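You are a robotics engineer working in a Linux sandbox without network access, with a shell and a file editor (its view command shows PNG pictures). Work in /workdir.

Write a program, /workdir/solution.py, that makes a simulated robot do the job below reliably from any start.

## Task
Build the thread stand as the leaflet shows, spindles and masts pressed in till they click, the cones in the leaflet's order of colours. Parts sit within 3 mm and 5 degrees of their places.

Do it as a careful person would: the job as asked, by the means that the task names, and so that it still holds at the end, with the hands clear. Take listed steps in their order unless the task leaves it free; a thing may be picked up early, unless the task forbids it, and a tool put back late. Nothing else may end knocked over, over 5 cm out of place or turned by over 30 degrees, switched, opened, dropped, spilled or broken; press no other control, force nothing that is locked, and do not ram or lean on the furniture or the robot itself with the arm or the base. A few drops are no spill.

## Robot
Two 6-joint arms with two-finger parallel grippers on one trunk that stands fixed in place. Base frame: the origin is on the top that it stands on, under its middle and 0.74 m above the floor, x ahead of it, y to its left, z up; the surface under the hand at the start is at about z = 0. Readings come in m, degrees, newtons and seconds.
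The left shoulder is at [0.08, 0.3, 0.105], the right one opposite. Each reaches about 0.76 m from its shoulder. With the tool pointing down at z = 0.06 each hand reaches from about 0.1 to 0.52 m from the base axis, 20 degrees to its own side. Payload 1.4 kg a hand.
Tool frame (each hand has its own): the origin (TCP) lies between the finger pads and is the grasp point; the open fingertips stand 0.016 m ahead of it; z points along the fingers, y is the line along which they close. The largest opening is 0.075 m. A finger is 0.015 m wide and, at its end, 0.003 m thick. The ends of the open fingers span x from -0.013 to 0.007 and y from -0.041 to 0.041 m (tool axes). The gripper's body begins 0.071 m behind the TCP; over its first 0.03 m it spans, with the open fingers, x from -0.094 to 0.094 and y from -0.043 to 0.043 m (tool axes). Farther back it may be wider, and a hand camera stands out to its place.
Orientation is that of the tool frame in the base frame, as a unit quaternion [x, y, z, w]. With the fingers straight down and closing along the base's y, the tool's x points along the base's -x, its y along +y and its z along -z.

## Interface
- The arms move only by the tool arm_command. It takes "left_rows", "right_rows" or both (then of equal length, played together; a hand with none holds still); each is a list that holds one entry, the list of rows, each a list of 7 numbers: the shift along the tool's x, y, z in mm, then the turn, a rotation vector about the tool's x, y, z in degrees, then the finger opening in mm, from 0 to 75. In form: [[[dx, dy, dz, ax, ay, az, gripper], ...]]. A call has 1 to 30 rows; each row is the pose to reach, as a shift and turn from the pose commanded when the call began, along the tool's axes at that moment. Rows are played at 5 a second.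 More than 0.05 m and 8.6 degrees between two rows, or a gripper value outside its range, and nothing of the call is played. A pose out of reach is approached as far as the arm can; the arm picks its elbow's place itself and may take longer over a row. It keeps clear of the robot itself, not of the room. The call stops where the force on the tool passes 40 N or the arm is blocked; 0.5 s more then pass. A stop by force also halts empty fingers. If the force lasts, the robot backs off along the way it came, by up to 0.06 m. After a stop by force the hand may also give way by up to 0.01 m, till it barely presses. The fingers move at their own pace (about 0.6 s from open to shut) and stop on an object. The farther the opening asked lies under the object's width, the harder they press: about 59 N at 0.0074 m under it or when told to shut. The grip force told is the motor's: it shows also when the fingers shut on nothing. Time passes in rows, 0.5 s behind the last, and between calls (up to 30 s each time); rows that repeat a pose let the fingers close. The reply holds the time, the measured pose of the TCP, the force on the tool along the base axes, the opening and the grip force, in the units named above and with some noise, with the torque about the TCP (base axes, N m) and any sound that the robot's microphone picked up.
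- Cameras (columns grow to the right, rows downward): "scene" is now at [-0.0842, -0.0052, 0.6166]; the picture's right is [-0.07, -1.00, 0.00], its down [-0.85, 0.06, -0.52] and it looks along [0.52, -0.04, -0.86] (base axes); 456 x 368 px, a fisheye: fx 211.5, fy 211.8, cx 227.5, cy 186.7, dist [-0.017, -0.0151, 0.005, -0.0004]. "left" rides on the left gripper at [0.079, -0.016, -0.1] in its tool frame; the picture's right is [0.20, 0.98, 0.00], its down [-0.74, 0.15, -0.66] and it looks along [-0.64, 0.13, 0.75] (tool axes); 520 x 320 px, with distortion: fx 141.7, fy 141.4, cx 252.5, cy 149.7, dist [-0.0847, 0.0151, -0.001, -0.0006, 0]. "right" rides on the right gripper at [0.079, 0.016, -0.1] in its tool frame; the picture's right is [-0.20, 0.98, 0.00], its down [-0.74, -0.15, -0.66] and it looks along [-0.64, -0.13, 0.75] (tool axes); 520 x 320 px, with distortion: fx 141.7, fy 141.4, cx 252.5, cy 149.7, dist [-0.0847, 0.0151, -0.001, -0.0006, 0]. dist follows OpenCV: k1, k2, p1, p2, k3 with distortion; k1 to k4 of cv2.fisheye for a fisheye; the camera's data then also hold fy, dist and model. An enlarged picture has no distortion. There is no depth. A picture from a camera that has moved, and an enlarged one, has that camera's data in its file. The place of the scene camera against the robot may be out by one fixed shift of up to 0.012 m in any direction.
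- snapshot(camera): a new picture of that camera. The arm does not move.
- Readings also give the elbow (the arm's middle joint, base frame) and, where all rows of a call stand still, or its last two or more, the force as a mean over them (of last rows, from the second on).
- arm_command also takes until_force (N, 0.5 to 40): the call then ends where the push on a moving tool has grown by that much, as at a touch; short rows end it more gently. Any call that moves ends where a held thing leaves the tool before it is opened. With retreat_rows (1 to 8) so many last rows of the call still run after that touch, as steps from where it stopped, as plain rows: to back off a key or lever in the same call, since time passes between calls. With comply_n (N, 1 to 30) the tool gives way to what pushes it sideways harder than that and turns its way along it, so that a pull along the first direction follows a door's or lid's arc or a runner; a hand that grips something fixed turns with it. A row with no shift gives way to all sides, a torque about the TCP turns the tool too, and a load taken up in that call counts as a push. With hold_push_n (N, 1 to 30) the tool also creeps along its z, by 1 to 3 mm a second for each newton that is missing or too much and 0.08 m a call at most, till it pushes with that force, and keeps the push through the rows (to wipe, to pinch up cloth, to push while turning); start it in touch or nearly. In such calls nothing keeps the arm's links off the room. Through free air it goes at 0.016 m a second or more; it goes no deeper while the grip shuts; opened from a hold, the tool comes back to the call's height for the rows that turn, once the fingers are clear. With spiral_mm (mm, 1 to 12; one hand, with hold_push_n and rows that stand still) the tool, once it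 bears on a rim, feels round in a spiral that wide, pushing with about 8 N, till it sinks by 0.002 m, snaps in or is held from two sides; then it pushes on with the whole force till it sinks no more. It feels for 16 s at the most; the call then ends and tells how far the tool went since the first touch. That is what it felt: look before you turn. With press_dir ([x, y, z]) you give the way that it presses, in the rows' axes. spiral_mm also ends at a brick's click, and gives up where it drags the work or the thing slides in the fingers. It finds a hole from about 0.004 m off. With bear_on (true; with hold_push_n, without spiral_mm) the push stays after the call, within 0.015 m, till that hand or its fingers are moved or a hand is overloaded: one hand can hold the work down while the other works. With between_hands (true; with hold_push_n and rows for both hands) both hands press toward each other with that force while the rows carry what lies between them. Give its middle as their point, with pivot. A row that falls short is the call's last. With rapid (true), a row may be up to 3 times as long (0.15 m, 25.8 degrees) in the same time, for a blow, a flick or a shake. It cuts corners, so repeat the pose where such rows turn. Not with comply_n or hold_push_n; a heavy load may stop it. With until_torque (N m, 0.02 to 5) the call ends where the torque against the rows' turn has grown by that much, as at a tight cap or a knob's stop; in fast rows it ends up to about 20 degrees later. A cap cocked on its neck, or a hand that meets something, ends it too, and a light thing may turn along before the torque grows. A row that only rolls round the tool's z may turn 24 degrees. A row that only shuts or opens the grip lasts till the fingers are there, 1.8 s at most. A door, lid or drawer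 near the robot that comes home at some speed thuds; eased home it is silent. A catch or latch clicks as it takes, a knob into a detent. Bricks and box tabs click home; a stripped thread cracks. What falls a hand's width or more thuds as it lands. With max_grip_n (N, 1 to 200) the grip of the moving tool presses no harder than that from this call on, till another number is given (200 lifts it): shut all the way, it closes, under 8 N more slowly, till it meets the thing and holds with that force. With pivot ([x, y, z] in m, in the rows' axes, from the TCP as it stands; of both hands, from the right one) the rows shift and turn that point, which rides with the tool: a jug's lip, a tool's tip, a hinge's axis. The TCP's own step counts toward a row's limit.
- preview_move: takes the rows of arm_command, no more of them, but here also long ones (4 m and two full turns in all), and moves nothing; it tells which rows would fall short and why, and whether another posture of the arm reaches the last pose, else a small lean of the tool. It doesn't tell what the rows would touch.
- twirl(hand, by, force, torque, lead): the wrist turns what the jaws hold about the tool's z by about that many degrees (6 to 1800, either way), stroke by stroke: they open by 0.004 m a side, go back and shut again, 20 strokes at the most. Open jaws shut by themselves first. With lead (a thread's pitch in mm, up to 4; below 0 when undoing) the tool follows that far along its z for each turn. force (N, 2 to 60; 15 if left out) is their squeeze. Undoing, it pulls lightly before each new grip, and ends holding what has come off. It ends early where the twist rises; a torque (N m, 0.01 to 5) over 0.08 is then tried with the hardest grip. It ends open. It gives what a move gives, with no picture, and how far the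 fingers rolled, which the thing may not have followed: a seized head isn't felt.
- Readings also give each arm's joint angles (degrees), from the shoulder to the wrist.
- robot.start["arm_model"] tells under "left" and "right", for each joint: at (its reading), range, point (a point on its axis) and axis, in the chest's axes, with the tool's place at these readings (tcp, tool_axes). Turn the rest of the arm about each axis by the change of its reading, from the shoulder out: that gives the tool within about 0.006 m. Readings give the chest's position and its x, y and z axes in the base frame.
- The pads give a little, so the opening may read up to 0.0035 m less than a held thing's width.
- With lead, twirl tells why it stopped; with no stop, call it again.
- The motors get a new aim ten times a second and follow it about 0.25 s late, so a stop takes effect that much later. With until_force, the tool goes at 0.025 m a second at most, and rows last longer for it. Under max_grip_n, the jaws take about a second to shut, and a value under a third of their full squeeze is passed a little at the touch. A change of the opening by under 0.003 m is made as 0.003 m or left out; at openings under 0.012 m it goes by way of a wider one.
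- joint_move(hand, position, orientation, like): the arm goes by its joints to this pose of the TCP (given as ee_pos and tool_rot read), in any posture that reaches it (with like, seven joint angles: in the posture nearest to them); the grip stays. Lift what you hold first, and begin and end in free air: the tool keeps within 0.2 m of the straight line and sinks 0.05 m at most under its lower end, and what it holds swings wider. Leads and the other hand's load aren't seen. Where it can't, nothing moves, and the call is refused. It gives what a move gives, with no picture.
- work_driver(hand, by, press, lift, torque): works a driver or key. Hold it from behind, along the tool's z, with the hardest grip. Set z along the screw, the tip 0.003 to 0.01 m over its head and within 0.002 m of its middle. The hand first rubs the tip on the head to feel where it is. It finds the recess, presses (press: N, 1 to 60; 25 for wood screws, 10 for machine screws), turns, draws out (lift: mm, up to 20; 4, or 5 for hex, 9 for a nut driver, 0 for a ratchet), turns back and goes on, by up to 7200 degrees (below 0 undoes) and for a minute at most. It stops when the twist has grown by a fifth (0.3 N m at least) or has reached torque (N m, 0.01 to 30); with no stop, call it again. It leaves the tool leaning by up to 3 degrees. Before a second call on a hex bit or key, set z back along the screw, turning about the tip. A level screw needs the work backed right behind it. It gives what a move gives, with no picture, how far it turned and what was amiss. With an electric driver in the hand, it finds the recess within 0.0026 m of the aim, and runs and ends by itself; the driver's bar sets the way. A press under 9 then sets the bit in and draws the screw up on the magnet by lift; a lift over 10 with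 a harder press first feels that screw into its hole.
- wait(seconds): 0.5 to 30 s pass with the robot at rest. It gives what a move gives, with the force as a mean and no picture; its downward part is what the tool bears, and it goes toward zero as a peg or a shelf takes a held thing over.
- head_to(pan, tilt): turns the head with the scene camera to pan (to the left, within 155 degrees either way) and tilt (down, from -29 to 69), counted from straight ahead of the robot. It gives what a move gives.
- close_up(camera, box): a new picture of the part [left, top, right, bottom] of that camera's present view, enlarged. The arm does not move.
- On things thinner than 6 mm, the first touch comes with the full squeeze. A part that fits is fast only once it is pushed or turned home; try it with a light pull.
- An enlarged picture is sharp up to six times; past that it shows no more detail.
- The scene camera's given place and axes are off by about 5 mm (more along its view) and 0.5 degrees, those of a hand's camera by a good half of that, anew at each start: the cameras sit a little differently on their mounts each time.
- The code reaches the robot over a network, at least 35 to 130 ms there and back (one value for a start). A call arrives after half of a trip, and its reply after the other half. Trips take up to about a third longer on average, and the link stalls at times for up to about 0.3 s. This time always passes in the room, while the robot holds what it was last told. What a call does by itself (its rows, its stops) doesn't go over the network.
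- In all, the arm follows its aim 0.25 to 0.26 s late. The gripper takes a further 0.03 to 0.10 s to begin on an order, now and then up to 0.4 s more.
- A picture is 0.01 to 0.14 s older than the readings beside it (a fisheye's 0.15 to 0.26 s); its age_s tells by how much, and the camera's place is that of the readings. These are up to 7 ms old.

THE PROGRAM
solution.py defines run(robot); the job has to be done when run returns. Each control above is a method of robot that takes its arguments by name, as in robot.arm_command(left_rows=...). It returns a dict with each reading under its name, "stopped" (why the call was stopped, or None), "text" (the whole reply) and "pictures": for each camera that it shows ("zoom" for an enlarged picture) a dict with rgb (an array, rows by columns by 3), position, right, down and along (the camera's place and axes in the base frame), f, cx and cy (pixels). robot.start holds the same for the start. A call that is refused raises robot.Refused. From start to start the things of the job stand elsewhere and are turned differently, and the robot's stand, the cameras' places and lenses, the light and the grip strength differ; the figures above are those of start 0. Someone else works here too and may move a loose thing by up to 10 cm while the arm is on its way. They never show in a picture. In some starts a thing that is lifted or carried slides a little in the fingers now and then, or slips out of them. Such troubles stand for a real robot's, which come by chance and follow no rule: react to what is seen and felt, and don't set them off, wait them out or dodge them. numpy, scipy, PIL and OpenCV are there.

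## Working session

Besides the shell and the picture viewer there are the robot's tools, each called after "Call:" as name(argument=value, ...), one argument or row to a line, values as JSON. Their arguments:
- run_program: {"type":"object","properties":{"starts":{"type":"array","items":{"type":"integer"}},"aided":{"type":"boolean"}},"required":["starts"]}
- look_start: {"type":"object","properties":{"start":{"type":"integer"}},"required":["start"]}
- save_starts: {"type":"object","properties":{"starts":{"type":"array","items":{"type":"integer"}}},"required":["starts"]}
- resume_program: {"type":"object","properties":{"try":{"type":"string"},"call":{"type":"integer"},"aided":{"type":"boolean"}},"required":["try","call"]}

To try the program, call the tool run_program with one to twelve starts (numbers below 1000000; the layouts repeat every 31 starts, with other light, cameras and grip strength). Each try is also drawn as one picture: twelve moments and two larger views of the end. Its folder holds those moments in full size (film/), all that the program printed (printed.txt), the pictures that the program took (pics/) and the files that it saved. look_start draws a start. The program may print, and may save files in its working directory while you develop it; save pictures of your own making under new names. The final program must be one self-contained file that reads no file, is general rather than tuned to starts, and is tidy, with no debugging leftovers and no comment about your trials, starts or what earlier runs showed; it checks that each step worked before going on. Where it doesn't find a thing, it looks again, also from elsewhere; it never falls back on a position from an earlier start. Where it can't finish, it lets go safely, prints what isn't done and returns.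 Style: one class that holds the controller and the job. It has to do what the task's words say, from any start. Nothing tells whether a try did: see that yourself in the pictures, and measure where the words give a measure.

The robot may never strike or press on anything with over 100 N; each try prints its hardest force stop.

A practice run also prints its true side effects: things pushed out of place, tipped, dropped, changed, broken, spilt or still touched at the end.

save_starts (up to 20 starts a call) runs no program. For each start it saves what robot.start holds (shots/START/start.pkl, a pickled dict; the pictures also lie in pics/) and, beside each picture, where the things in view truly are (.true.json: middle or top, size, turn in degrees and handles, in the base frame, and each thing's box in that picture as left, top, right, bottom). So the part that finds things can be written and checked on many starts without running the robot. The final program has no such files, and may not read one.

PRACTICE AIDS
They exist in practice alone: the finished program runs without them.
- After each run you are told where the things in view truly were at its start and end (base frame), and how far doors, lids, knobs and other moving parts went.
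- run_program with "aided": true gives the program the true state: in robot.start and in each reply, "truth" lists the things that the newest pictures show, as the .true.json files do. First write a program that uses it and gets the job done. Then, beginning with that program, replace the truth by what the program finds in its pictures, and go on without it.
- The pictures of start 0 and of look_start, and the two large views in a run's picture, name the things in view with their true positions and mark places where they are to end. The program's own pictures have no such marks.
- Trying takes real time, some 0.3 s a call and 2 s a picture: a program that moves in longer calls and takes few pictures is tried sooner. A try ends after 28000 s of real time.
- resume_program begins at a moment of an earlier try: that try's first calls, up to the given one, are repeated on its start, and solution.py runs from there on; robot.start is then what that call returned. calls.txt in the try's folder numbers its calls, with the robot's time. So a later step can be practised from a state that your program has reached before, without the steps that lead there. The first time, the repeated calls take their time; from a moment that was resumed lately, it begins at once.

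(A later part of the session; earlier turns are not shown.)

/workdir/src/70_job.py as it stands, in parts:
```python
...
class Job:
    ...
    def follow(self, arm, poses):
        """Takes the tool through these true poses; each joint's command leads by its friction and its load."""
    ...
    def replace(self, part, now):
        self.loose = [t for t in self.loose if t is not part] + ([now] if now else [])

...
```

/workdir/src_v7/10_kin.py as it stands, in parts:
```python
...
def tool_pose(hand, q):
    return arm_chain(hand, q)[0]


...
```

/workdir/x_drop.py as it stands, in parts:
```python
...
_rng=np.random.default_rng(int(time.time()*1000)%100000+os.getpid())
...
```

```bash
cd /workdir && ls && wc -l src/*.py && cat mk.sh && cat x_drop.py && cat debug.py
```

```text
__pycache__
a.txt
b.txt
d1.py
d2.py
d3.py
debug.py
dev.py
e1.py
e2.py
ed.py
exp.py
final.py
g1.py
g2.py
main.py
mk.sh
mont.py
pics
prof.out
psim.py
r1.pkl
r2.pkl
rep.py
rep2.py
replay.py
runs
shots
show.sh
solution.py
src
src_v1
src_v2
src_v3
src_v4
src_v5
src_v6
src_v7
start0
t.py
t10.py
t11.py
t12.py
t13.py
t14.py
t15.py
t16.py
t17.py
t18.py
t19.py
t2.py
t20.py
t21.py
t22.py
t23.py
t24.py
t25.py
t26.py
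t27.py
t28.py
t29.py
t3.py
t30.py
t31.py
t32.py
t33.py
t34.py
t35.py
t36.py
t37.py
t38.py
t39.py
t4.py
t40.py
t41.py
t42.py
t43.py
t44.py
t45.py
t46.py
t47.pkl
t47.py
t47b.py
t48.py
t49.py
t5.py
t50.py
t51.py
t6.py
t7.py
t8.py
t9.py
v1.py
v2.py
view
x_drop.py
x_ins.py
x_prev.py
x_rods.py
x_skip.py
x_smoke.py
   160 src/10_kin.py
    87 src/20_view.py
   182 src/30_base.py
   176 src/35_arm.py
   141 src/40_shapes.py
   163 src/50_fit.py
   267 src/55_find.py
   226 src/60_plan.py
   913 src/70_job.py
  2315 total
cd /workdir; cat src/*.py > final.py; if [ "$1" = final ]; then cp final.py solution.py; else cat final.py debug.py $1 > solution.py; fi; python3 -m py_compile solution.py; wc -l final.py

# ---- practice: let go of chosen parts on the way, to exercise the recovery
_travel=Job.travel; SEEN={}
_rng=np.random.default_rng(int(time.time()*1000)%100000+os.getpid())
def travel(s,arm,T):
    if arm.held:
        k=arm.held.kind
        if id(CUR[0])!=CUR[1]:
            CUR[1]=id(CUR[0]); SEEN[k]=SEEN.get(k,0)+1
            if SEEN[k] in DROPS.get(k,()):
                points=np.vstack([hand_points(arm.hand,round(1000*arm.width)),apply(arm.held.T,arm.held.surface(0.008))])
                path=route(arm.hand,arm.tool,T,points,s.obstacles()); n=max(2,int(len(path)*_rng.uniform(0.05,0.95)))
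                s.follow(arm,[tool_pose(arm.hand,q) for q in path[1:n]])
                log('PRINT FORCED DROP',k,hd(arm.tool)); arm.held=None; arm.opening=arm.width+0.012
                try: s.play(arm,[arm.command]*4)
                except Hitch: pass
                arm.opening=0.0; arm.halted=True
                raise Hitch('the held thing left the tool (forced)')
    return _travel(s,arm,T)
Job.travel=travel
CUR=[None,None]; KEEPP=[]
wrapm('take',pre=lambda s,p:(KEEPP.append(p),CUR.__setitem__(0,p)))
DROPS={k:(int(_rng.integers(1,n+1)),) for k,n,p in (('spindle',5,0.8),('holder',5,0.3),('cone',5,0.4),('mast',2,0.6),('bar',1,0.5)) if _rng.random()<p}; CAP=2400; ROUNDS=50


# ======== practice only
import os,time,pickle,traceback
np.set_printoptions(precision=1,suppress=True,linewidth=220)
LOG=open('log.txt','w'); os.makedirs('dbg',exist_ok=True); NC=[0]; NP=[0]; JOB=[None]; CTX=['']; DYN=[]
def log(*a): LOG.write('%4d '%NC[0]+' '.join(' '.join(str(x).split()) if isinstance(x,np.ndarray) else str(x) for x in a)+'\n'); LOG.flush()
_print=print
def print(*a):
    log('PRINT',*a)
    if not str(a[0]).startswith(('trying','looking')): _print(*a)
ArmState.force=np.zeros(3)
class Rob:
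    def __init__(s,r): s.r=r; s.start=r.start; s.Refused=r.Refused; s.truth=None
    def __getattr__(s,n):
        f=getattr(s.r,n)
        def g(**k):
            NC[0]+=1
            if NC[0]==CAP: raise RuntimeError('call cap')
            r=f(**k)
            if 'truth' in r: s.truth=r['truth']
            if 'left_force' in r:
                for a in JOB[0].arms: a.force=np.array(r[a.hand+'_force'])
            if n not in('close_up','snapshot'):
                ex=[l for l in r['text'].split('\n') if l and not l.startswith(('left_','right_','chest','head ','clock','right joints','left joints','stops so far'))]
                if ex or r['stopped']: log('   TEXT',str(ex)[:200],'w',r['left_gripper_width'],r['right_gripper_width'])
            return r
        return g
def _draw(view,thing,im,col):
    for s in thing.solids:
        p=apply(inverse(view.T)@thing.T,s.corners)
        if p[:,2].min()<0.01: continue
        uv=view.project(apply(thing.T,s.corners))
        cv2.polylines(im,[np.round(cv2.convexHull(uv.astype(np.float32))*16).astype(np.int32)],True,col,1,cv2.LINE_AA,4)
def pack(v): return ({k:x for k,x in v.data.items() if k!='rgb'},cv2.imencode('.jpg',v.rgb,[1,98])[1],v.T,v.white,[(c.T,[s.corners for s in c.solids]) for c in v.cover])
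def packt(L): return [(o.kind,o.colour,o.T) for o in L]
_fit=fit
def fit(thing,views,spread,others=(),levels=3):
    f=_fit(thing,views,spread,others,levels)
    if CTX[0]=='inspect' and levels==2: log('   insp',thing.kind,'d',(f.centre-thing.centre)*1000,'lean %.1f match %.2f seen %.2f'%(f.lean,f.match,f.seen))
    if levels==3 and views:
        ims=[]
        for v in views:
            im=v.rgb.copy(); _draw(v,f,im,(255,0,255)); c=np.zeros((456,im.shape[1],3),np.uint8); c[:im.shape[0]]=im; ims.append(c)
        NP[0]+=1; name='dbg/%04d_%03d_%s'%(NC[0],NP[0],thing.kind)
        cv2.imwrite(name+'.jpg',np.hstack(ims)[...,::-1])
        if KEEP: pickle.dump((packt([thing,f]),spread,packt(others),[pack(v) for v in views]),open(name+'.pkl','wb'))
        d=difference(f.T,thing.T); log('   fit',thing.kind,'d',d[:3]*1000,np.degrees(d[3:]),'m %.2f s %.2f'%(f.match,f.seen),'dr',f.drift*1000,'nv',len(views),'c',f.centre*1000,'lean %.1f'%f.lean,terr(f))
    return f
KEEP=True; CAP=1500
NAMES={'spindle':'spindle','mast':'mast','holder':'cone holder','cone':'machine cone','bar':'guide bar'}
def terr(f):
    T=JOB[0].robot.truth
    if not T or not hasattr(JOB[0],'to_true'): return ''
    c=apply(JOB[0].to_true,f.centre); L=[(np.linalg.norm(np.array(t['centre'])-c),t) for t in T if t['name']==NAMES.get(f.kind)]
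    if not L: return ''
    e,t=min(L,key=lambda x:x[0]); return 'TE %s %s'%(' '.join(str((c-t['centre'])*1000).split()),t['tilt']) if e<0.04 else 'TE none'
def wrapm(name,pre=None,post=None):
    f=getattr(Job,name)
    def g(s,*a,**k):
        if pre: pre(s,*a,**k)
        t=time.process_time()
        r=f(s,*a,**k)
        if post: post(s,r,time.process_time()-t,*a,**k)
        return r
    setattr(Job,name,g)
def hd(T): return 'p%s hd %.0f tilt %.0f'%(' '.join(str((T[:3,3]*1000).round()).split()),heading(T[:3,2]),angle_between(T[:3,2],-UP))
def true_base(T):
    b=[t for t in T or [] if t['name']=='stand base']
    return pose([*b[0]['centre'][:2],0.03],turn(UP,b[0]['yaw']+90))@pose([0.0087,0,0]) if b else None
def pbase(s,r,t):
    tb=true_base(s.robot.truth or s.robot.start.get('truth'))
    if tb is not None: s.to_true=tb@inverse(s.base)
    log('base',s.base[:3,3]*1000,heading(s.base[:3,0]))
wrapm('find_base',post=pbase)
wrapm('calibrate_mount',post=lambda s,r,t,a:log('mount',a.hand,(a.mount-a.given_mount)[:3,3]*1000))
wrapm('read_leaflet',post=lambda s,r,t:log('colours',r))
wrapm('search',post=lambda s,r,t,o,a,k,c,n:[log('found',f.kind,f.colour,f.centre*1000,'lean %.0f match %.2f seen %.2f'%(f.lean,f.match,f.seen),terr(f)) for f in r])
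wrapm('search_rods',pre=lambda s,a:B0.update(l=list(s.loose)),post=lambda s,r,t,a:[log('found',f.kind,f.centre*1000,'lean %.0f'%f.lean,terr(f),'%.0fs'%t) for f in s.loose if not any(f is o for o in B0['l'])])
wrapm('glimpses',post=lambda s,r,t,a:[log('glimpse',a and a.hand,f.kind,f.centre*1000,'lean %.0f match %.2f seen %.2f'%(f.lean,f.match,f.seen),terr(f),'%.0fs'%t) for f in r[:6]])
wrapm('rack_hangs',post=lambda s,r,t,a:log('  hangs',r))
_rested=rested
def rested(rod,views,*a):
    r=_rested(rod,views,*a)
    if len(views)>1: log('   rested',r.centre*1000,'lean %.0f m %.2f'%(r.lean,r.match),terr(r))
    return r
def pplan(r): return 'cost %.1f %s %s lean %.0f grip %.0f/%.0f | take %.1f %s open %.0f | put %.1f %s'%(r.cost,r.arm.hand,' '.join(str((r.part.centre*1000).round()).split()),r.part.lean,angle_between(r.grip.T[:3,2],-UP),r.grip.T[2,3]*1000,r.take.cost,hd(r.take.T),r.take.opening*1000,r.put.cost,hd(r.put.T))
wrapm('choose',post=lambda s,r,t,sl:log('=== ',r.part.kind,r.part.colour,'->',r.put.slot.name,'%.0fs'%t,pplan(r)))
wrapm('regain_step',post=lambda s,r,t,a:log('  resync',a.hand,a.in_step))
wrapm('hover',pre=lambda s,a,*x:log('  hover',a.hand,x))
B0={}
wrapm('track_base',pre=lambda s,**k:B0.update(b=s.base),post=lambda s,r,t,**k:log('  track FAILED') if s.base is B0['b'] else log('  track',difference(s.base,B0['b'])[[0,1,5]]*1000) if abs(difference(s.base,B0['b'])).max()>0.0015 else None)
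wrapm('register',pre=lambda s,a:B0.update(t=a.tool),post=lambda s,r,t,a:log('  reg',r,(a.tool-B0['t'])[:3,3]*1000,'%.0f'%getattr(a,'surprise',0)))
wrapm('settle',pre=lambda s,*a:B0.update(n=NC[0]),post=lambda s,r,t,a,T,P,tol:log('  settle',NC[0]-B0['n'],((apply(T,P)-apply(a.tool,P))*1000).ravel()))
def pglide(s,r,t,a,T,*x):
    P=s.guiding_points(a) if a.held else np.zeros((1,3)); log('  glide',T[:3,3]*1000,'err',((apply(a.tool,P)-apply(T,P))*1000).ravel(),'F',a.force,'w %.1f'%(a.width*1000))
wrapm('glide',post=pglide)
wrapm('travel',post=lambda s,r,t,a,T:log('  travel',a.hand,hd(T),'err',(a.tool-T)[:3,3]*1000,'%.1fs'%t))
wrapm('set_fingers',post=lambda s,r,t,a,o,**k:log('  fingers %.1f'%(a.width*1000)))
def pdip(s,r,t,a,*x):
    log('  dip',AIMED[0],'->',offs(s,a))
def offs(s,a):
    sl,way=AIMED[1:]; P=s.guiding_points(a); return ((apply(a.tool,P)-apply(shifted(s.tool_for(a,s.base@sl.T,way.T),sl.entry*UP),P))*1000).ravel()
AIMED=[0,0,0]
def paim(s,r,t,a,sl,way,*x): AIMED[1:]=sl,way; AIMED[0]=offs(s,a)
wrapm('dip',post=pdip); wrapm('aim',post=paim)
wrapm('on_pins',post=lambda s,r,t,sl,d:log('  pins',(apply(r,MAST_HOLES)-apply(s.base@sl.T,MAST_HOLES))[:,:2].ravel()*1000))
wrapm('aim',pre=lambda s,a,sl,*x:log('  AIM',sl.name))
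def ppress(s,r,t,a,*x,**k):
    import sys
    fr=sys._getframe(); names=[]
    while fr: names.append(fr.f_code.co_name); fr=fr.f_back
    DYN.append((NC[0],a.hand,joints_for(a.hand,a.command),a.q.copy(),a.sense.copy(),a.held and (a.held.kind,a.held.centre),[n for n in names if n in('settle','glide','travel','press','insert','aim','take','put','set_fingers')],a.in_step,a.force))
    if isinstance(CTX[0],Slot) and a.held: sl=CTX[0]; log('   press',(apply(a.tool,s.guiding_points(a))[0]-(s.base@sl.T)[:3,3])*1000,'F',a.force,'w %.1f'%(a.width*1000))
wrapm('play',post=ppress)
wrapm('press',pre=lambda s,a,sl,*x:CTX.__setitem__(0,sl),post=lambda *a:CTX.__setitem__(0,''))
wrapm('stand_clear',pre=lambda s,a:CTX.__setitem__(0,''))
wrapm('inspect',pre=lambda s:CTX.__setitem__(0,'inspect'),post=lambda *a:CTX.__setitem__(0,''))
def report(job):
    r=job.robot.snapshot(camera='scene'); tb=true_base(r.get('truth'))
    if tb is not None:
        log('END',' | '.join('%s %s %s'%(t['name'].split()[-1],' '.join(str((apply(inverse(tb),t['centre'])*1000).round()).split()),t['tilt']) for t in r['truth'] if t['name'] in NAMES.values()))
    pickle.dump(DYN,open('dyn.pkl','wb'))
def run(robot):
    job=JOB[0]=Job(Rob(robot))
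    try: job.run()
    except Exception: log(traceback.format_exc()); _print('CRASH',traceback.format_exc()[-150:])
    report(job)
ROUNDS=30
```

```bash
cd /workdir && python3 - <<'E'
s=open('x_drop.py').read()
s=s.replace("n=max(2,int(len(path)*_rng.uniform(0.05,0.95)))\n                s.follow(arm,[tool_pose(arm.hand,q) for q in path[1:n]])",
"n=0 if _rng.random()<0.55 else min(len(path)-1,int(_rng.integers(3,10)))\n                if n>1: s.follow(arm,[tool_pose(arm.hand,q) for q in path[1:n]])")
open('x_drop.py','w').write(s)
E
sh mk.sh x_drop.py; cat src/70_job.py | head -470
```

```text
2315 final.py


# ---------------------------------------------------------------- the job

class Hitch(Exception):
    """A step did not go as it should."""


@contextmanager
def forgiving():
    """A hitch ends this block, and the job goes on."""
    try:
        yield
    except Hitch as hitch:
        print(f'trying again: {hitch}')


@contextmanager
def shunning(arm, T):
    """If this block fails for any reason but a slip, later plans prefer other poses than T."""
    try:
        yield
    except Hitch as hitch:
        arm.shunned += [] if 'left the tool' in str(hitch) else [T] * (3 if 'reach' in str(hitch) else 1)
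        raise


class Slot:
    """A place for a part: its pose in the base's frame, and how far above it the part engages."""

    def __init__(self, name, kind, T, entry=0.0, colour=None):
        self.name, self.kind, self.T, self.entry, self.colour = name, kind, T, entry, colour or COLOUR_OF[kind]
        self.pressed = self.done = False

    def part(self, base):
        return Thing(self.kind, base @ self.T, colour=self.colour)


def stand_slots(colours):
    """The places on the stand, in the leaflet's order."""
    steps = [('spindle', SPINDLE_HOLES, -0.016, 0.016), ('holder', SPINDLE_HOLES, 0.0, 0.085),
             ('cone', SPINDLE_HOLES, 0.0045, 0.08), ('mast', MAST_HOLES, -0.016, 0.016)]
    slots = [Slot(f'{kind} {k + 1}', kind, pose(hole + height * UP), entry, colours[k] if kind == 'cone' else None)
             for kind, holes, height, entry in steps for k, hole in enumerate(holes)]
    for slot in slots:
        slot.pressed = slot.colour == 'steel'
    return slots + [Slot('the guide bar', 'bar', pose(0.134 * UP), 0.018)]


def parked_joints(hand):
    return np.array([98.0 * SIDE[hand], 12, 55, 80, 0, 0])


SQUEEZE = {'spindle': 200, 'mast': 200, 'holder': 25, 'cone': 20, 'bar': 40}
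Lookout = namedtuple('Lookout', 'hand place yaw')
LOOKOUTS = [Lookout(hand, [x, y, 0.21], yaw) for hand, x, y, yaw in (
    ('right', 0.06, -0.28, 0), ('right', 0.09, -0.15, 70), ('right', -0.12, -0.3, -10), ('right', -0.2, -0.1, 80),
    ('left', 0.09, 0.2, -70), ('left', 0.03, 0.3, 0), ('left', -0.15, 0.4, 30), ('left', -0.2, 0.12, -80))]
ROUNDS, REGRIP, SCENE_DOUBT = 60, 3.0, 0.0012


class Job:
    def __init__(self, robot):
        self.robot = robot
        self.arms = [ArmState(hand, robot.start) for hand in ('right', 'left')]
        self.scene = self.base = self.bench = self.rack = None
        self.fixtures = HEAD_POST + [arm_links(hand, parked_joints(hand))[0] for hand in SIDE]
        self.loose, self.slots, self.mirages = [], [], []
        self.clicked = False

    # ------------------------------------------------------------ moving

    def call(self, name, **arguments):
        reply = getattr(self.robot, name)(**arguments)
        for arm in self.arms:
            arm.update(reply)
        heard = [line for line in reply['text'].splitlines() if line.startswith('heard')]
        self.clicked |= any('snap' in line or 'click' in line for line in heard)
        return reply

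    def play(self, arm, poses, **options):
        """Commands these poses, in rows short enough."""
        path = []
        for before, T in zip([arm.command] + poses, poses):
            distance, angle = gap(before, T)
            count = int(max(distance / 0.045, angle / 8)) + 1
            path += [blend(before, T, (k + 1) / count) for k in range(count)]
        for first in range(0, len(path), 30):
            steps = [inverse(arm.command) @ T for T in path[first:first + 30]]
            rows = [np.r_[1000 * D[:3, 3], np.degrees(rotvec(D[:3, :3])), 1000 * arm.opening].tolist() for D in steps]
            try:
                reply = self.call('arm_command', **{arm.hand + '_rows': [rows]}, **options)
            except self.robot.Refused as refusal:
                raise Hitch(f'a move was refused: {refusal}')
            arm.command = path[first:first + 30][-1]
            if reply['stopped'] or 'out of reach' in reply['text']:
                self.lose_step()
                arm.halted = True
                if 'left the tool' in reply['text']:
                    arm.held = None
                raise Hitch(f"the {arm.hand} arm stopped: {reply['stopped'] or 'out of reach'}")

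    def follow(self, arm, poses):
        """Takes the tool through these true poses; each joint's command leads by its friction and its load."""
        q, commands = arm.q, []
        lead = joints_for(arm.hand, arm.command) - bearing(arm, q)
        for T in poses:
            before, q = q, arm.joints_to(T)
            lead = np.clip(np.clip(lead, -FRICTION, FRICTION) + 4 * (q - before), -FRICTION, FRICTION)
            commands.append(tool_pose(arm.hand, bearing(arm, q) + lead))
        self.play(arm, commands + commands[-1:])

    def glide(self, arm, T, step=0.012):
        """Goes straight to T."""
        start = arm.tool
        distance, angle = gap(start, T)
        count = int(max(distance / step, angle / 4)) + 1
        self.follow(arm, [blend(start, T, (k + 1) / count) for k in range(count)])

    def travel(self, arm, T):
        """Goes to T round whatever is in the way."""
        if not arm.in_step:
            self.regain_step(arm)
        points = hand_points(arm.hand, round(1000 * max(arm.width, arm.opening)))
        if arm.held:
            points = np.vstack([points, apply(arm.held.T, arm.held.surface(0.008))])
        path = route(arm.hand, arm.tool, T, points, self.obstacles())
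        self.follow(arm, [tool_pose(arm.hand, q) for q in path[1:]])

    def settle(self, arm, T, points, tolerance):
        """Brings these points of the tool where pose T has them, moving as few joints as will do."""
        boost, last = np.zeros(6), np.zeros(6)
        weights = np.r_[np.tile([2 / tolerance, 2 / tolerance, 1000], len(points)), 170, 170, 125]
        for _ in range(8):
            now = arm.tool
            misses, twist = apply(T, points) - apply(now, points), difference(T, now)[3:]
            if (np.linalg.norm(misses[:, :2], axis=1).max() < tolerance and abs(misses[:, 2]).max() < 0.003
                    and np.linalg.norm(twist) < np.radians(1)):
                return
            _, origins, axes = arm_chain(arm.hand, arm.q)
            J = np.vstack([joint_twists(origins, axes, p)[:3] for p in apply(now, points)] + [axes.T])
            J, wanted, options = np.radians(J) * weights[:, None], np.r_[misses.ravel(), twist] * weights, []
            for use in np.array(list(product((True, False), repeat=6))[:-1]):
                step = np.zeros(6)
                step[use] = np.linalg.lstsq(J[:, use], wanted, rcond=None)[0]
                options.append((((J @ step - wanted) ** 2).sum() + ((J * JERK)[:, use] ** 2).sum(), step))
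            step = min(options, key=lambda option: option[0])[1]
            way, before = np.sign(step), arm.q
            boost = np.where(way == last, boost, 0)
            idle = np.clip(joints_for(arm.hand, arm.command) - bearing(arm, before), -0.7 * FRICTION, 0.7 * FRICTION)
            q = bearing(arm, before) + np.where(way != 0, step + way * (FRICTION + boost), idle)
            self.play(arm, [tool_pose(arm.hand, np.clip(q, JOINT_LOW, JOINT_HIGH))])
            boost, last = boost + 0.12 * ((arm.q - before) * way < 0.5 * abs(step)), way

    def set_fingers(self, arm, opening, **options):
        arm.opening = opening
        self.play(arm, [arm.command], **options)

    def lose_step(self):
        """A stop or a joint move sets the commanded poses of both arms to about the measured ones."""
        for arm in self.arms:
            arm.command, arm.in_step = arm.read.copy(), False

    def regain_step(self, arm):
        """A joint move on the spot makes this arm's commanded pose exactly known again."""
        T = shifted(arm.read, 0.002 * UP)
        try:
            self.call('joint_move', hand=arm.hand, position=T[:3, 3].tolist(),
                      orientation=Rot.from_matrix(T[:3, :3]).as_quat().tolist())
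            self.lose_step()
            arm.command, arm.in_step = T, True
        except self.robot.Refused:
            pass

    def rise(self, arm, height):
        start = arm.tool
        self.follow(arm, [tool_pose(arm.hand, raised(arm.hand, start, h)) for h in np.arange(0.01, height, 0.02)])
        arm.halted = False

    def hover(self, arm, point, yaw, tilt):
        """Goes to a point given in the workplace's frame; the hand leans more where it has to."""
        T = pose(apply(self.bench, point), tool_axes(yaw, tilt))
        self.travel(arm, tool_pose(arm.hand, raised(arm.hand, T, 0)))
        self.register(arm)

    def park(self, arm):
        T = tool_pose(arm.hand, parked_joints(arm.hand))
        if gap(arm.tool, T)[0] > 0.04:
            self.travel(arm, T)

    # ------------------------------------------------------------ seeing

    def step(self):
        """The empty places of the leaflet's first step that is not done."""
        waiting = [slot for slot in self.slots if not slot.done]
        return [slot for slot in waiting if slot.kind == waiting[0].kind]

    def built(self):
        return [slot.part(self.base) for slot in self.slots if slot.done]

    def things(self, but=None):
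        stand = [Thing('base', self.base)] + self.built() if self.base is not None else []
        return [t for t in stand + self.loose + ([self.rack] if self.rack else []) if t is not but]

    def obstacles(self, but=None):
        return self.fixtures + self.things(but)

    def clutter(self, but=None):
        """What hides a lying rod, or might be taken for one."""
        return [t for t in self.obstacles(but) if t.kind not in ('ground', 'base', 'rack')] + [Thing('rim', self.base, BASE_RIM)]

    def floor(self, P):
        """The height of what things at these places rest on."""
        supports = [Thing('mat', self.bench, [MAT]), Thing('base', self.base)] + ([self.rack] if self.rack else [])
        return np.max([t.box[1, 2] * (t.distance(P * [1, 1, 0] + MAT_Z * UP) < 0.001) for t in supports], axis=0)

    def zoom(self, arm, points, margin=0.0):
        """An enlarged picture of these points, by this arm's camera or, for None, by the scene camera."""
        wide = View(arm.lens, arm.camera_at(arm.q)[0]) if arm else self.scene
        points = np.array([p + d for p in points for d in margin * np.vstack([np.eye(3), -np.eye(3)])])
        points = points[(points - wide.eye) @ wide.T[:3, 2] > 0.5 * np.linalg.norm(points - wide.eye, axis=1)]
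        if len(points) == 0:
            return None
        uv = np.clip(wide.project(points), 0, [wide.w, wide.h])
        box = np.r_[np.floor(uv.min(0)), np.ceil(uv.max(0))].astype(int)
        if min(box[2:] - box[:2]) < 8:
            return None
        picture = self.robot.close_up(camera=arm.hand if arm else 'scene', box=box.tolist())['pictures']['zoom']
        view = View(picture, wide.T, arm.white if arm else self.scene.white)
        view.cover = list(HEAD_POST)
        for other in self.arms:
            solids, links = hand_solids(other.hand, other.width), arm_links(other.hand, other.q + np.degrees(other.x[:6]))
            view.cover += [Thing('robot', other.tool, solids[:7] if other is arm else solids)]
            view.cover += links[:2] if other is arm else links
        return view

    def sight(self, guess, reaches):
        """The base's pose near this guess, as the scene camera sees it, or None."""
        view = self.zoom(None, apply(guess, BASE_CORNERS), 0.015 + reaches[0])
        sighting = view and next(filter(None, (sight_base(view, guess, reach) for reach in reaches)), None)
        if sighting is None or sighting.marks < 3:
            return None

        def misses(x):
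            return sighting.misses(self.scene.T, nudged(guess, np.array([x[0], x[1], 0, 0, 0, x[2]])))
        x = least_squares(misses, np.zeros(3), x_scale=0.01, loss='soft_l1', f_scale=0.4).x
        return nudged(guess, np.array([x[0], x[1], 0, 0, 0, x[2]])) if np.median(abs(misses(x))) < 0.5 else None

    def track_base(self, far=False):
        """Finds where the base lies now; with `far` also where it has been moved a long way."""
        base = self.sight(self.base, (0.006, 0.02))
        if base is None and far:
            base = next(filter(lambda T: T is not None, (self.sight(T, (0.03,)) for T in base_guesses(self.overview()))), None)
        if base is not None:
            self.base = base

    def register(self, arm):
        """Lets the hand's camera see the base, to learn where the hand truly is."""
        reach = min(0.05, 2.5 * np.linalg.norm(arm.doubts(self.base[:3, 3])) + 0.004)
        view = self.zoom(arm, apply(self.base, BASE_TOP), max(0.012, reach))
        if view is None:
            return False
        sighting = sight_base(view, self.base, reach)
        if sighting is None and 0.012 <= reach < 0.025:
            sighting = sight_base(view, self.base, 0.011)
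        if sighting is None or not arm.learn(arm.joints_of(view.data), sighting.view.T, sighting.information(self.base)):
            return False
        if arm.white is None:
            arm.white = white_of(sighting.view, self.base)
        return True

    def look_at(self, part, arm=None, margin=0.025):
        """The loose part as it lies now, or None if it is not there. It also shows the arm where its hand is."""
        near, far = arm and self.zoom(arm, part.points(), margin), self.zoom(None, part.points(), 0.02)
        views, others = [view for view in (near, far) if view], self.things(part)
        if near:
            near.doubts = arm.doubts(part.centre, SCENE_DOUBT)
        found = views and (self.fit_lying_rod if part.view else self.fit_at_rest)(part, views, others)
        if not found:
            return None
        if near:
            found = found.at(shifted(found.T, -arm.adjust(found.centre, -found.drift, SCENE_DOUBT)))
        found.view = part.view
        return found

    def fit_at_rest(self, part, views, others):
        found = fit(part, views, resting_spread(part, 0.005), others)
        if len(views) > 1 and (part.lean > 25 or found.match < 0.45):
            free = fit(fit(part, views, motions(0.007, 7), others), views, motions(0.003, 3), others)
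            found = max(found, free, key=lambda f: f.match)
        if part.kind == 'bar':
            rolled = fit(found.turned([0, 1, 0], np.copysign(90, found.T[2, 0])), views, resting_spread(found, 0.003), others)
            found = max(found, rolled, key=lambda f: f.match * (0.3 + np.mean([eyelet_share(v, f) for v in views])))
        return found if found.match > LEAST_MATCH[part.kind] else None

    def fit_lying_rod(self, rod, views, others):
        """The rod where the nearest view agrees with the one that it was found in, with its point where that shows."""
        found = rested(rod, [views[0], rod.view], self.obstacles(rod), self.clutter(rod))
        if found.match < LEAST_STEEL:
            return None
        found = max(found, found.turned([1, 0, 0], 180),
                    key=lambda f: sum(taper(view, f, others) for view in views + [rod.view]))
        return fit_ends(found, views, motions([0.001, 0.001, 0.0003], [0.3, 0.3, 1]), others, self.base)

    def search(self, overview, arm, kind, colour, count):
        """Looks closely at each patch of the colour in the overview, till `count` such parts are known."""
        part, found = Thing(kind, np.eye(4), colour=colour), []
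        printed = [t for t in self.fixtures if t.kind == 'leaflet']
        alike = [t for t in self.things() if t.colour == part.colour or t.kind == 'base' and kind != 'holder']
        area = Thing('area', self.bench, [OWN_AREA])
        for point in patches(overview, part.colour, 0.008, area, printed + alike)[:count + 4] if count > 0 else ():
            if any(t.distance(point) < 0.012 for t in found):
                continue
            view = self.zoom(arm, [point], 1.3 * part.radius + 0.01)
            thing = view and identify(part, view, point, self.things() + found, self.floor)
            if self.credible(thing) and area.distance(thing.centre * [1, 1, 0]) < 0.005 and min(
                    t.distance(thing.centre) for t in self.things() + found + printed) > 0.004:
                found.append(thing)
            if sum(t.match > 0.5 for t in found) >= count:
                break
        return sorted(found, key=lambda t: -t.match)[:max(count, 0)]

    def overview(self, arm=None):
        return self.zoom(arm, apply(self.bench, OWN_AREA.surface(0.05)))

    def missing(self, kind, colour=None):
        """How many such parts are neither on the stand nor known to lie anywhere."""
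        return (sum(slot.kind == kind and colour in (None, slot.colour) for slot in self.slots)
                - sum(thing.kind == kind and colour in (None, thing.colour) for thing in self.things()))

    def search_rack(self, overview):
        """Finds the rack, and the missing rods that stand in it."""
        before, now = self.rack, self.rack and self.look_at(self.rack)
        self.rack = None
        self.rack = now or next(iter(self.search(overview, None, 'rack', None, 1)), before)
        if before and gap(before.T, self.rack.T)[0] > 0.005:
            self.loose = [t for t in self.loose if t.kind not in RODS]
        self.search_places(Thing(kind, self.rack.T @ pose(socket)) for kind, socket in RACK_SOCKETS if self.rack)

    def search_stand(self):
        """Finds missing parts of the present step that have fallen into one of its places."""
        slots = self.step()
        self.search_places(Thing(slot.kind, shifted(self.base, 0.006 * slot.pressed * UP) @ slot.T, colour=colour)
                           for slot in slots for colour in sorted({s.colour for s in slots}))

    def search_places(self, guesses):
        for part in guesses:
            if self.missing(part.kind, part.colour) > 0 and all(gap(t.T, part.T)[0] > 0.01 for t in self.loose):
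                self.loose += filter(self.credible, [self.look_at(part)])

    def glimpses(self, arm):
        """What looks like a missing rod to one camera, as it goes over the workplace piece by piece."""
        rods = [Thing(kind, np.eye(4)) for kind in RODS if self.missing(kind) > 0]
        supports, known, found = self.obstacles(), self.clutter(), []
        for rod, place in product(rods, apply(self.bench, TILES)):
            view = (arm is None or np.linalg.norm(place - arm.tool[:3, 3]) < 0.38) and self.zoom(arm, [place], 0.14)
            for guess in steel_streaks(view, place, rod, known) if view else ():
                now = rested(guess, [view], supports, known)
                now.view = view
                found += [now] if now.match > LEAST_STEEL else []
            view = arm is None and self.zoom(None, [place, place + rod.height * UP], 0.11)
            for guess in upright_streaks(view, place, rod, self.built() + self.loose, self.floor) if view else ():
                spread = motions([0.005, 0.001, 0.0003], [0.5, 0.5, 0], turn(UP, heading(guess.centre - view.eye)))
                now = fit(guess, [view], spread, self.things(), 2)
                found += [now] if now.match > 0.54 and now.seen > 0.4 else []
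        return sorted(found, key=lambda t: -t.match * t.height)

    def search_rods(self, arm):
        """Looks for missing rods that lie or stand about, and checks each from elsewhere with a hand's camera."""
        for rod in self.glimpses(arm)[:6]:
            nearest = sorted(LOOKOUTS, key=lambda out: np.linalg.norm(apply(self.bench, out.place) - rod.centre))
            for lookout in nearest[:3]:
                if self.missing(rod.kind) > 0 and self.credible(rod) and self.apart(rod):
                    other = self.look_out(lookout)
                    if rod.view is None or np.linalg.norm(rod.view.eye - apply(other.tool, other.mount[:3, 3])) > 0.08:
                        now = self.look_at(rod, other, 0.07)
                        if now and self.apart(now):
                            self.loose.append(now)
                            break
            else:
                self.mirages.append(rod)

    def apart(self, rod):
        """Whether this rod is another than those that are known."""
        return all(t.distance(rod.points(0.01)).mean() > 0.008 for t in self.things() if t.kind in RODS)

    def credible(self, part):
        """Whether this is a part, and not one that a closer look has shown to be none."""
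        return part and all(t.kind != part.kind or np.linalg.norm(t.centre - part.centre) > 0.006 for t in self.mirages)

    def survey(self, arm=None):
        """Checks that the loose parts are where they were, and looks for those that are missing."""
        overview = self.overview(arm)
        if overview is None:
            return
        for part in [t for t in self.loose if t.colour != 'steel' and arm is None]:
            now = fit(part, [overview], resting_spread(part, 0.002), self.things(part), 1)
            if now.seen > 0.3 and (now.match < 0.3 or gap(now.T, part.T)[0] > 0.006):
                self.replace(part, self.look_at(part))
        for kind, colour in [('bar', None), ('holder', None)] + [('cone', colour) for colour in THREADS]:
            self.loose += self.search(overview, arm, kind, colour, self.missing(kind, colour))
        if arm is None:
            if max(map(self.missing, RODS)) > 0:
                self.search_rack(overview)
            self.search_stand()

    def look_out(self, lookout):
        arm, other = sorted(self.arms, key=lambda a: a.hand != lookout.hand)
        self.park(other)
        self.hover(arm, lookout.place, lookout.yaw, 25)
        return arm

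    def seek(self, kinds):
        """Looks round, also with the hands' cameras, till no part of these kinds is missing."""
        for lookout in [None] + LOOKOUTS:
            if max(map(self.missing, kinds)) <= 0:
                break
            arm = lookout and self.look_out(lookout)
            if arm:
                self.survey(arm)
            self.search_rods(arm)
        for arm in self.arms:
            self.park(arm)

    def replace(self, part, now):
        self.loose = [t for t in self.loose if t is not part] + ([now] if now else [])

    def inspect(self):
        """Whether the uppermost parts sit in their places. One that is caught out of it counts as loose."""
        done, parts = [slot for slot in self.slots if slot.done], self.built()
        view = parts and self.zoom(None, np.vstack([part.outline for part in parts]), 0.015)
        for k, (slot, part) in enumerate(zip(done, parts)):
            if any(t.kind != 'bar' and np.linalg.norm((t.T - part.T)[:2, 3]) < 0.012 for t in parts[k + 1:] + self.loose):
                continue
            now = fit(part, [view], motions([0.001, 0.001, 0.003], [2, 2, 0.3]), self.things(), 2)
            if not seated(now, part):
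                now = fit(part, [self.zoom(None, part.points(), 0.05)], motions([0.002, 0.002, 0.015], [5, 5, 1]), self.things())
                astray = now.match > 0.5 and not seated(now, part)
                slot.done = not astray and (slot.pressed or seated(now, part) or now.seen < 0.2)
                self.loose += [now] if astray else []
        return all(slot.done for slot in done)

    def gauge(self, arm, unsure=False):
        """Measures how the part lies in the fingers, and where the hand is with it. With `unsure`, a rod may have
        been gripped far from the place that was meant."""
        others, unsure = self.built() if arm.held.kind == 'mast' else [], unsure and arm.held.kind in RODS
        for widen in (1, 3, 8):
            tool = arm.tool
            part = arm.held.at(tool @ arm.held.T)
            spread = motions(np.array([0.002 * widen, 0.0007, 0.002 * widen]), [0.7, 2.5 * widen, 0.7], tool[:3, :3],
                             tool[:3, 3], part.centre)
            near, far = (self.zoom(camera, part.points(), 0.008 * widen + 0.02 * unsure) for camera in (arm, None))
            if far:
                far.doubts = arm.doubts(part.centre)
            views = [view for view in (near, far) if view]
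            found = fit_ends(part, views, spread, others, self.base) if unsure else fit(part, views, spread, others)
            if found.match > (0.4 if part.kind in RODS else 0.26):
                arm.held = found.at(inverse(tool) @ found.T)
                arm.adjust(found.centre, found.drift)
                return True
        return False

    # ------------------------------------------------------------ getting ready

    def calibrate_mount(self, arm):
        """Finds how the camera sits on the hand, by the fingertips against the wall."""
        for yaw in (10, -10, 25):
            yaw *= SIDE[arm.hand]
            self.travel(arm, pose(arm_foot(arm.hand) + turn(UP, yaw) @ [0.3, 0, 0.32], tool_axes(yaw, 78)))
            view = self.zoom(arm, apply(arm.tool, fingertips(arm.width)), 0.014)
```

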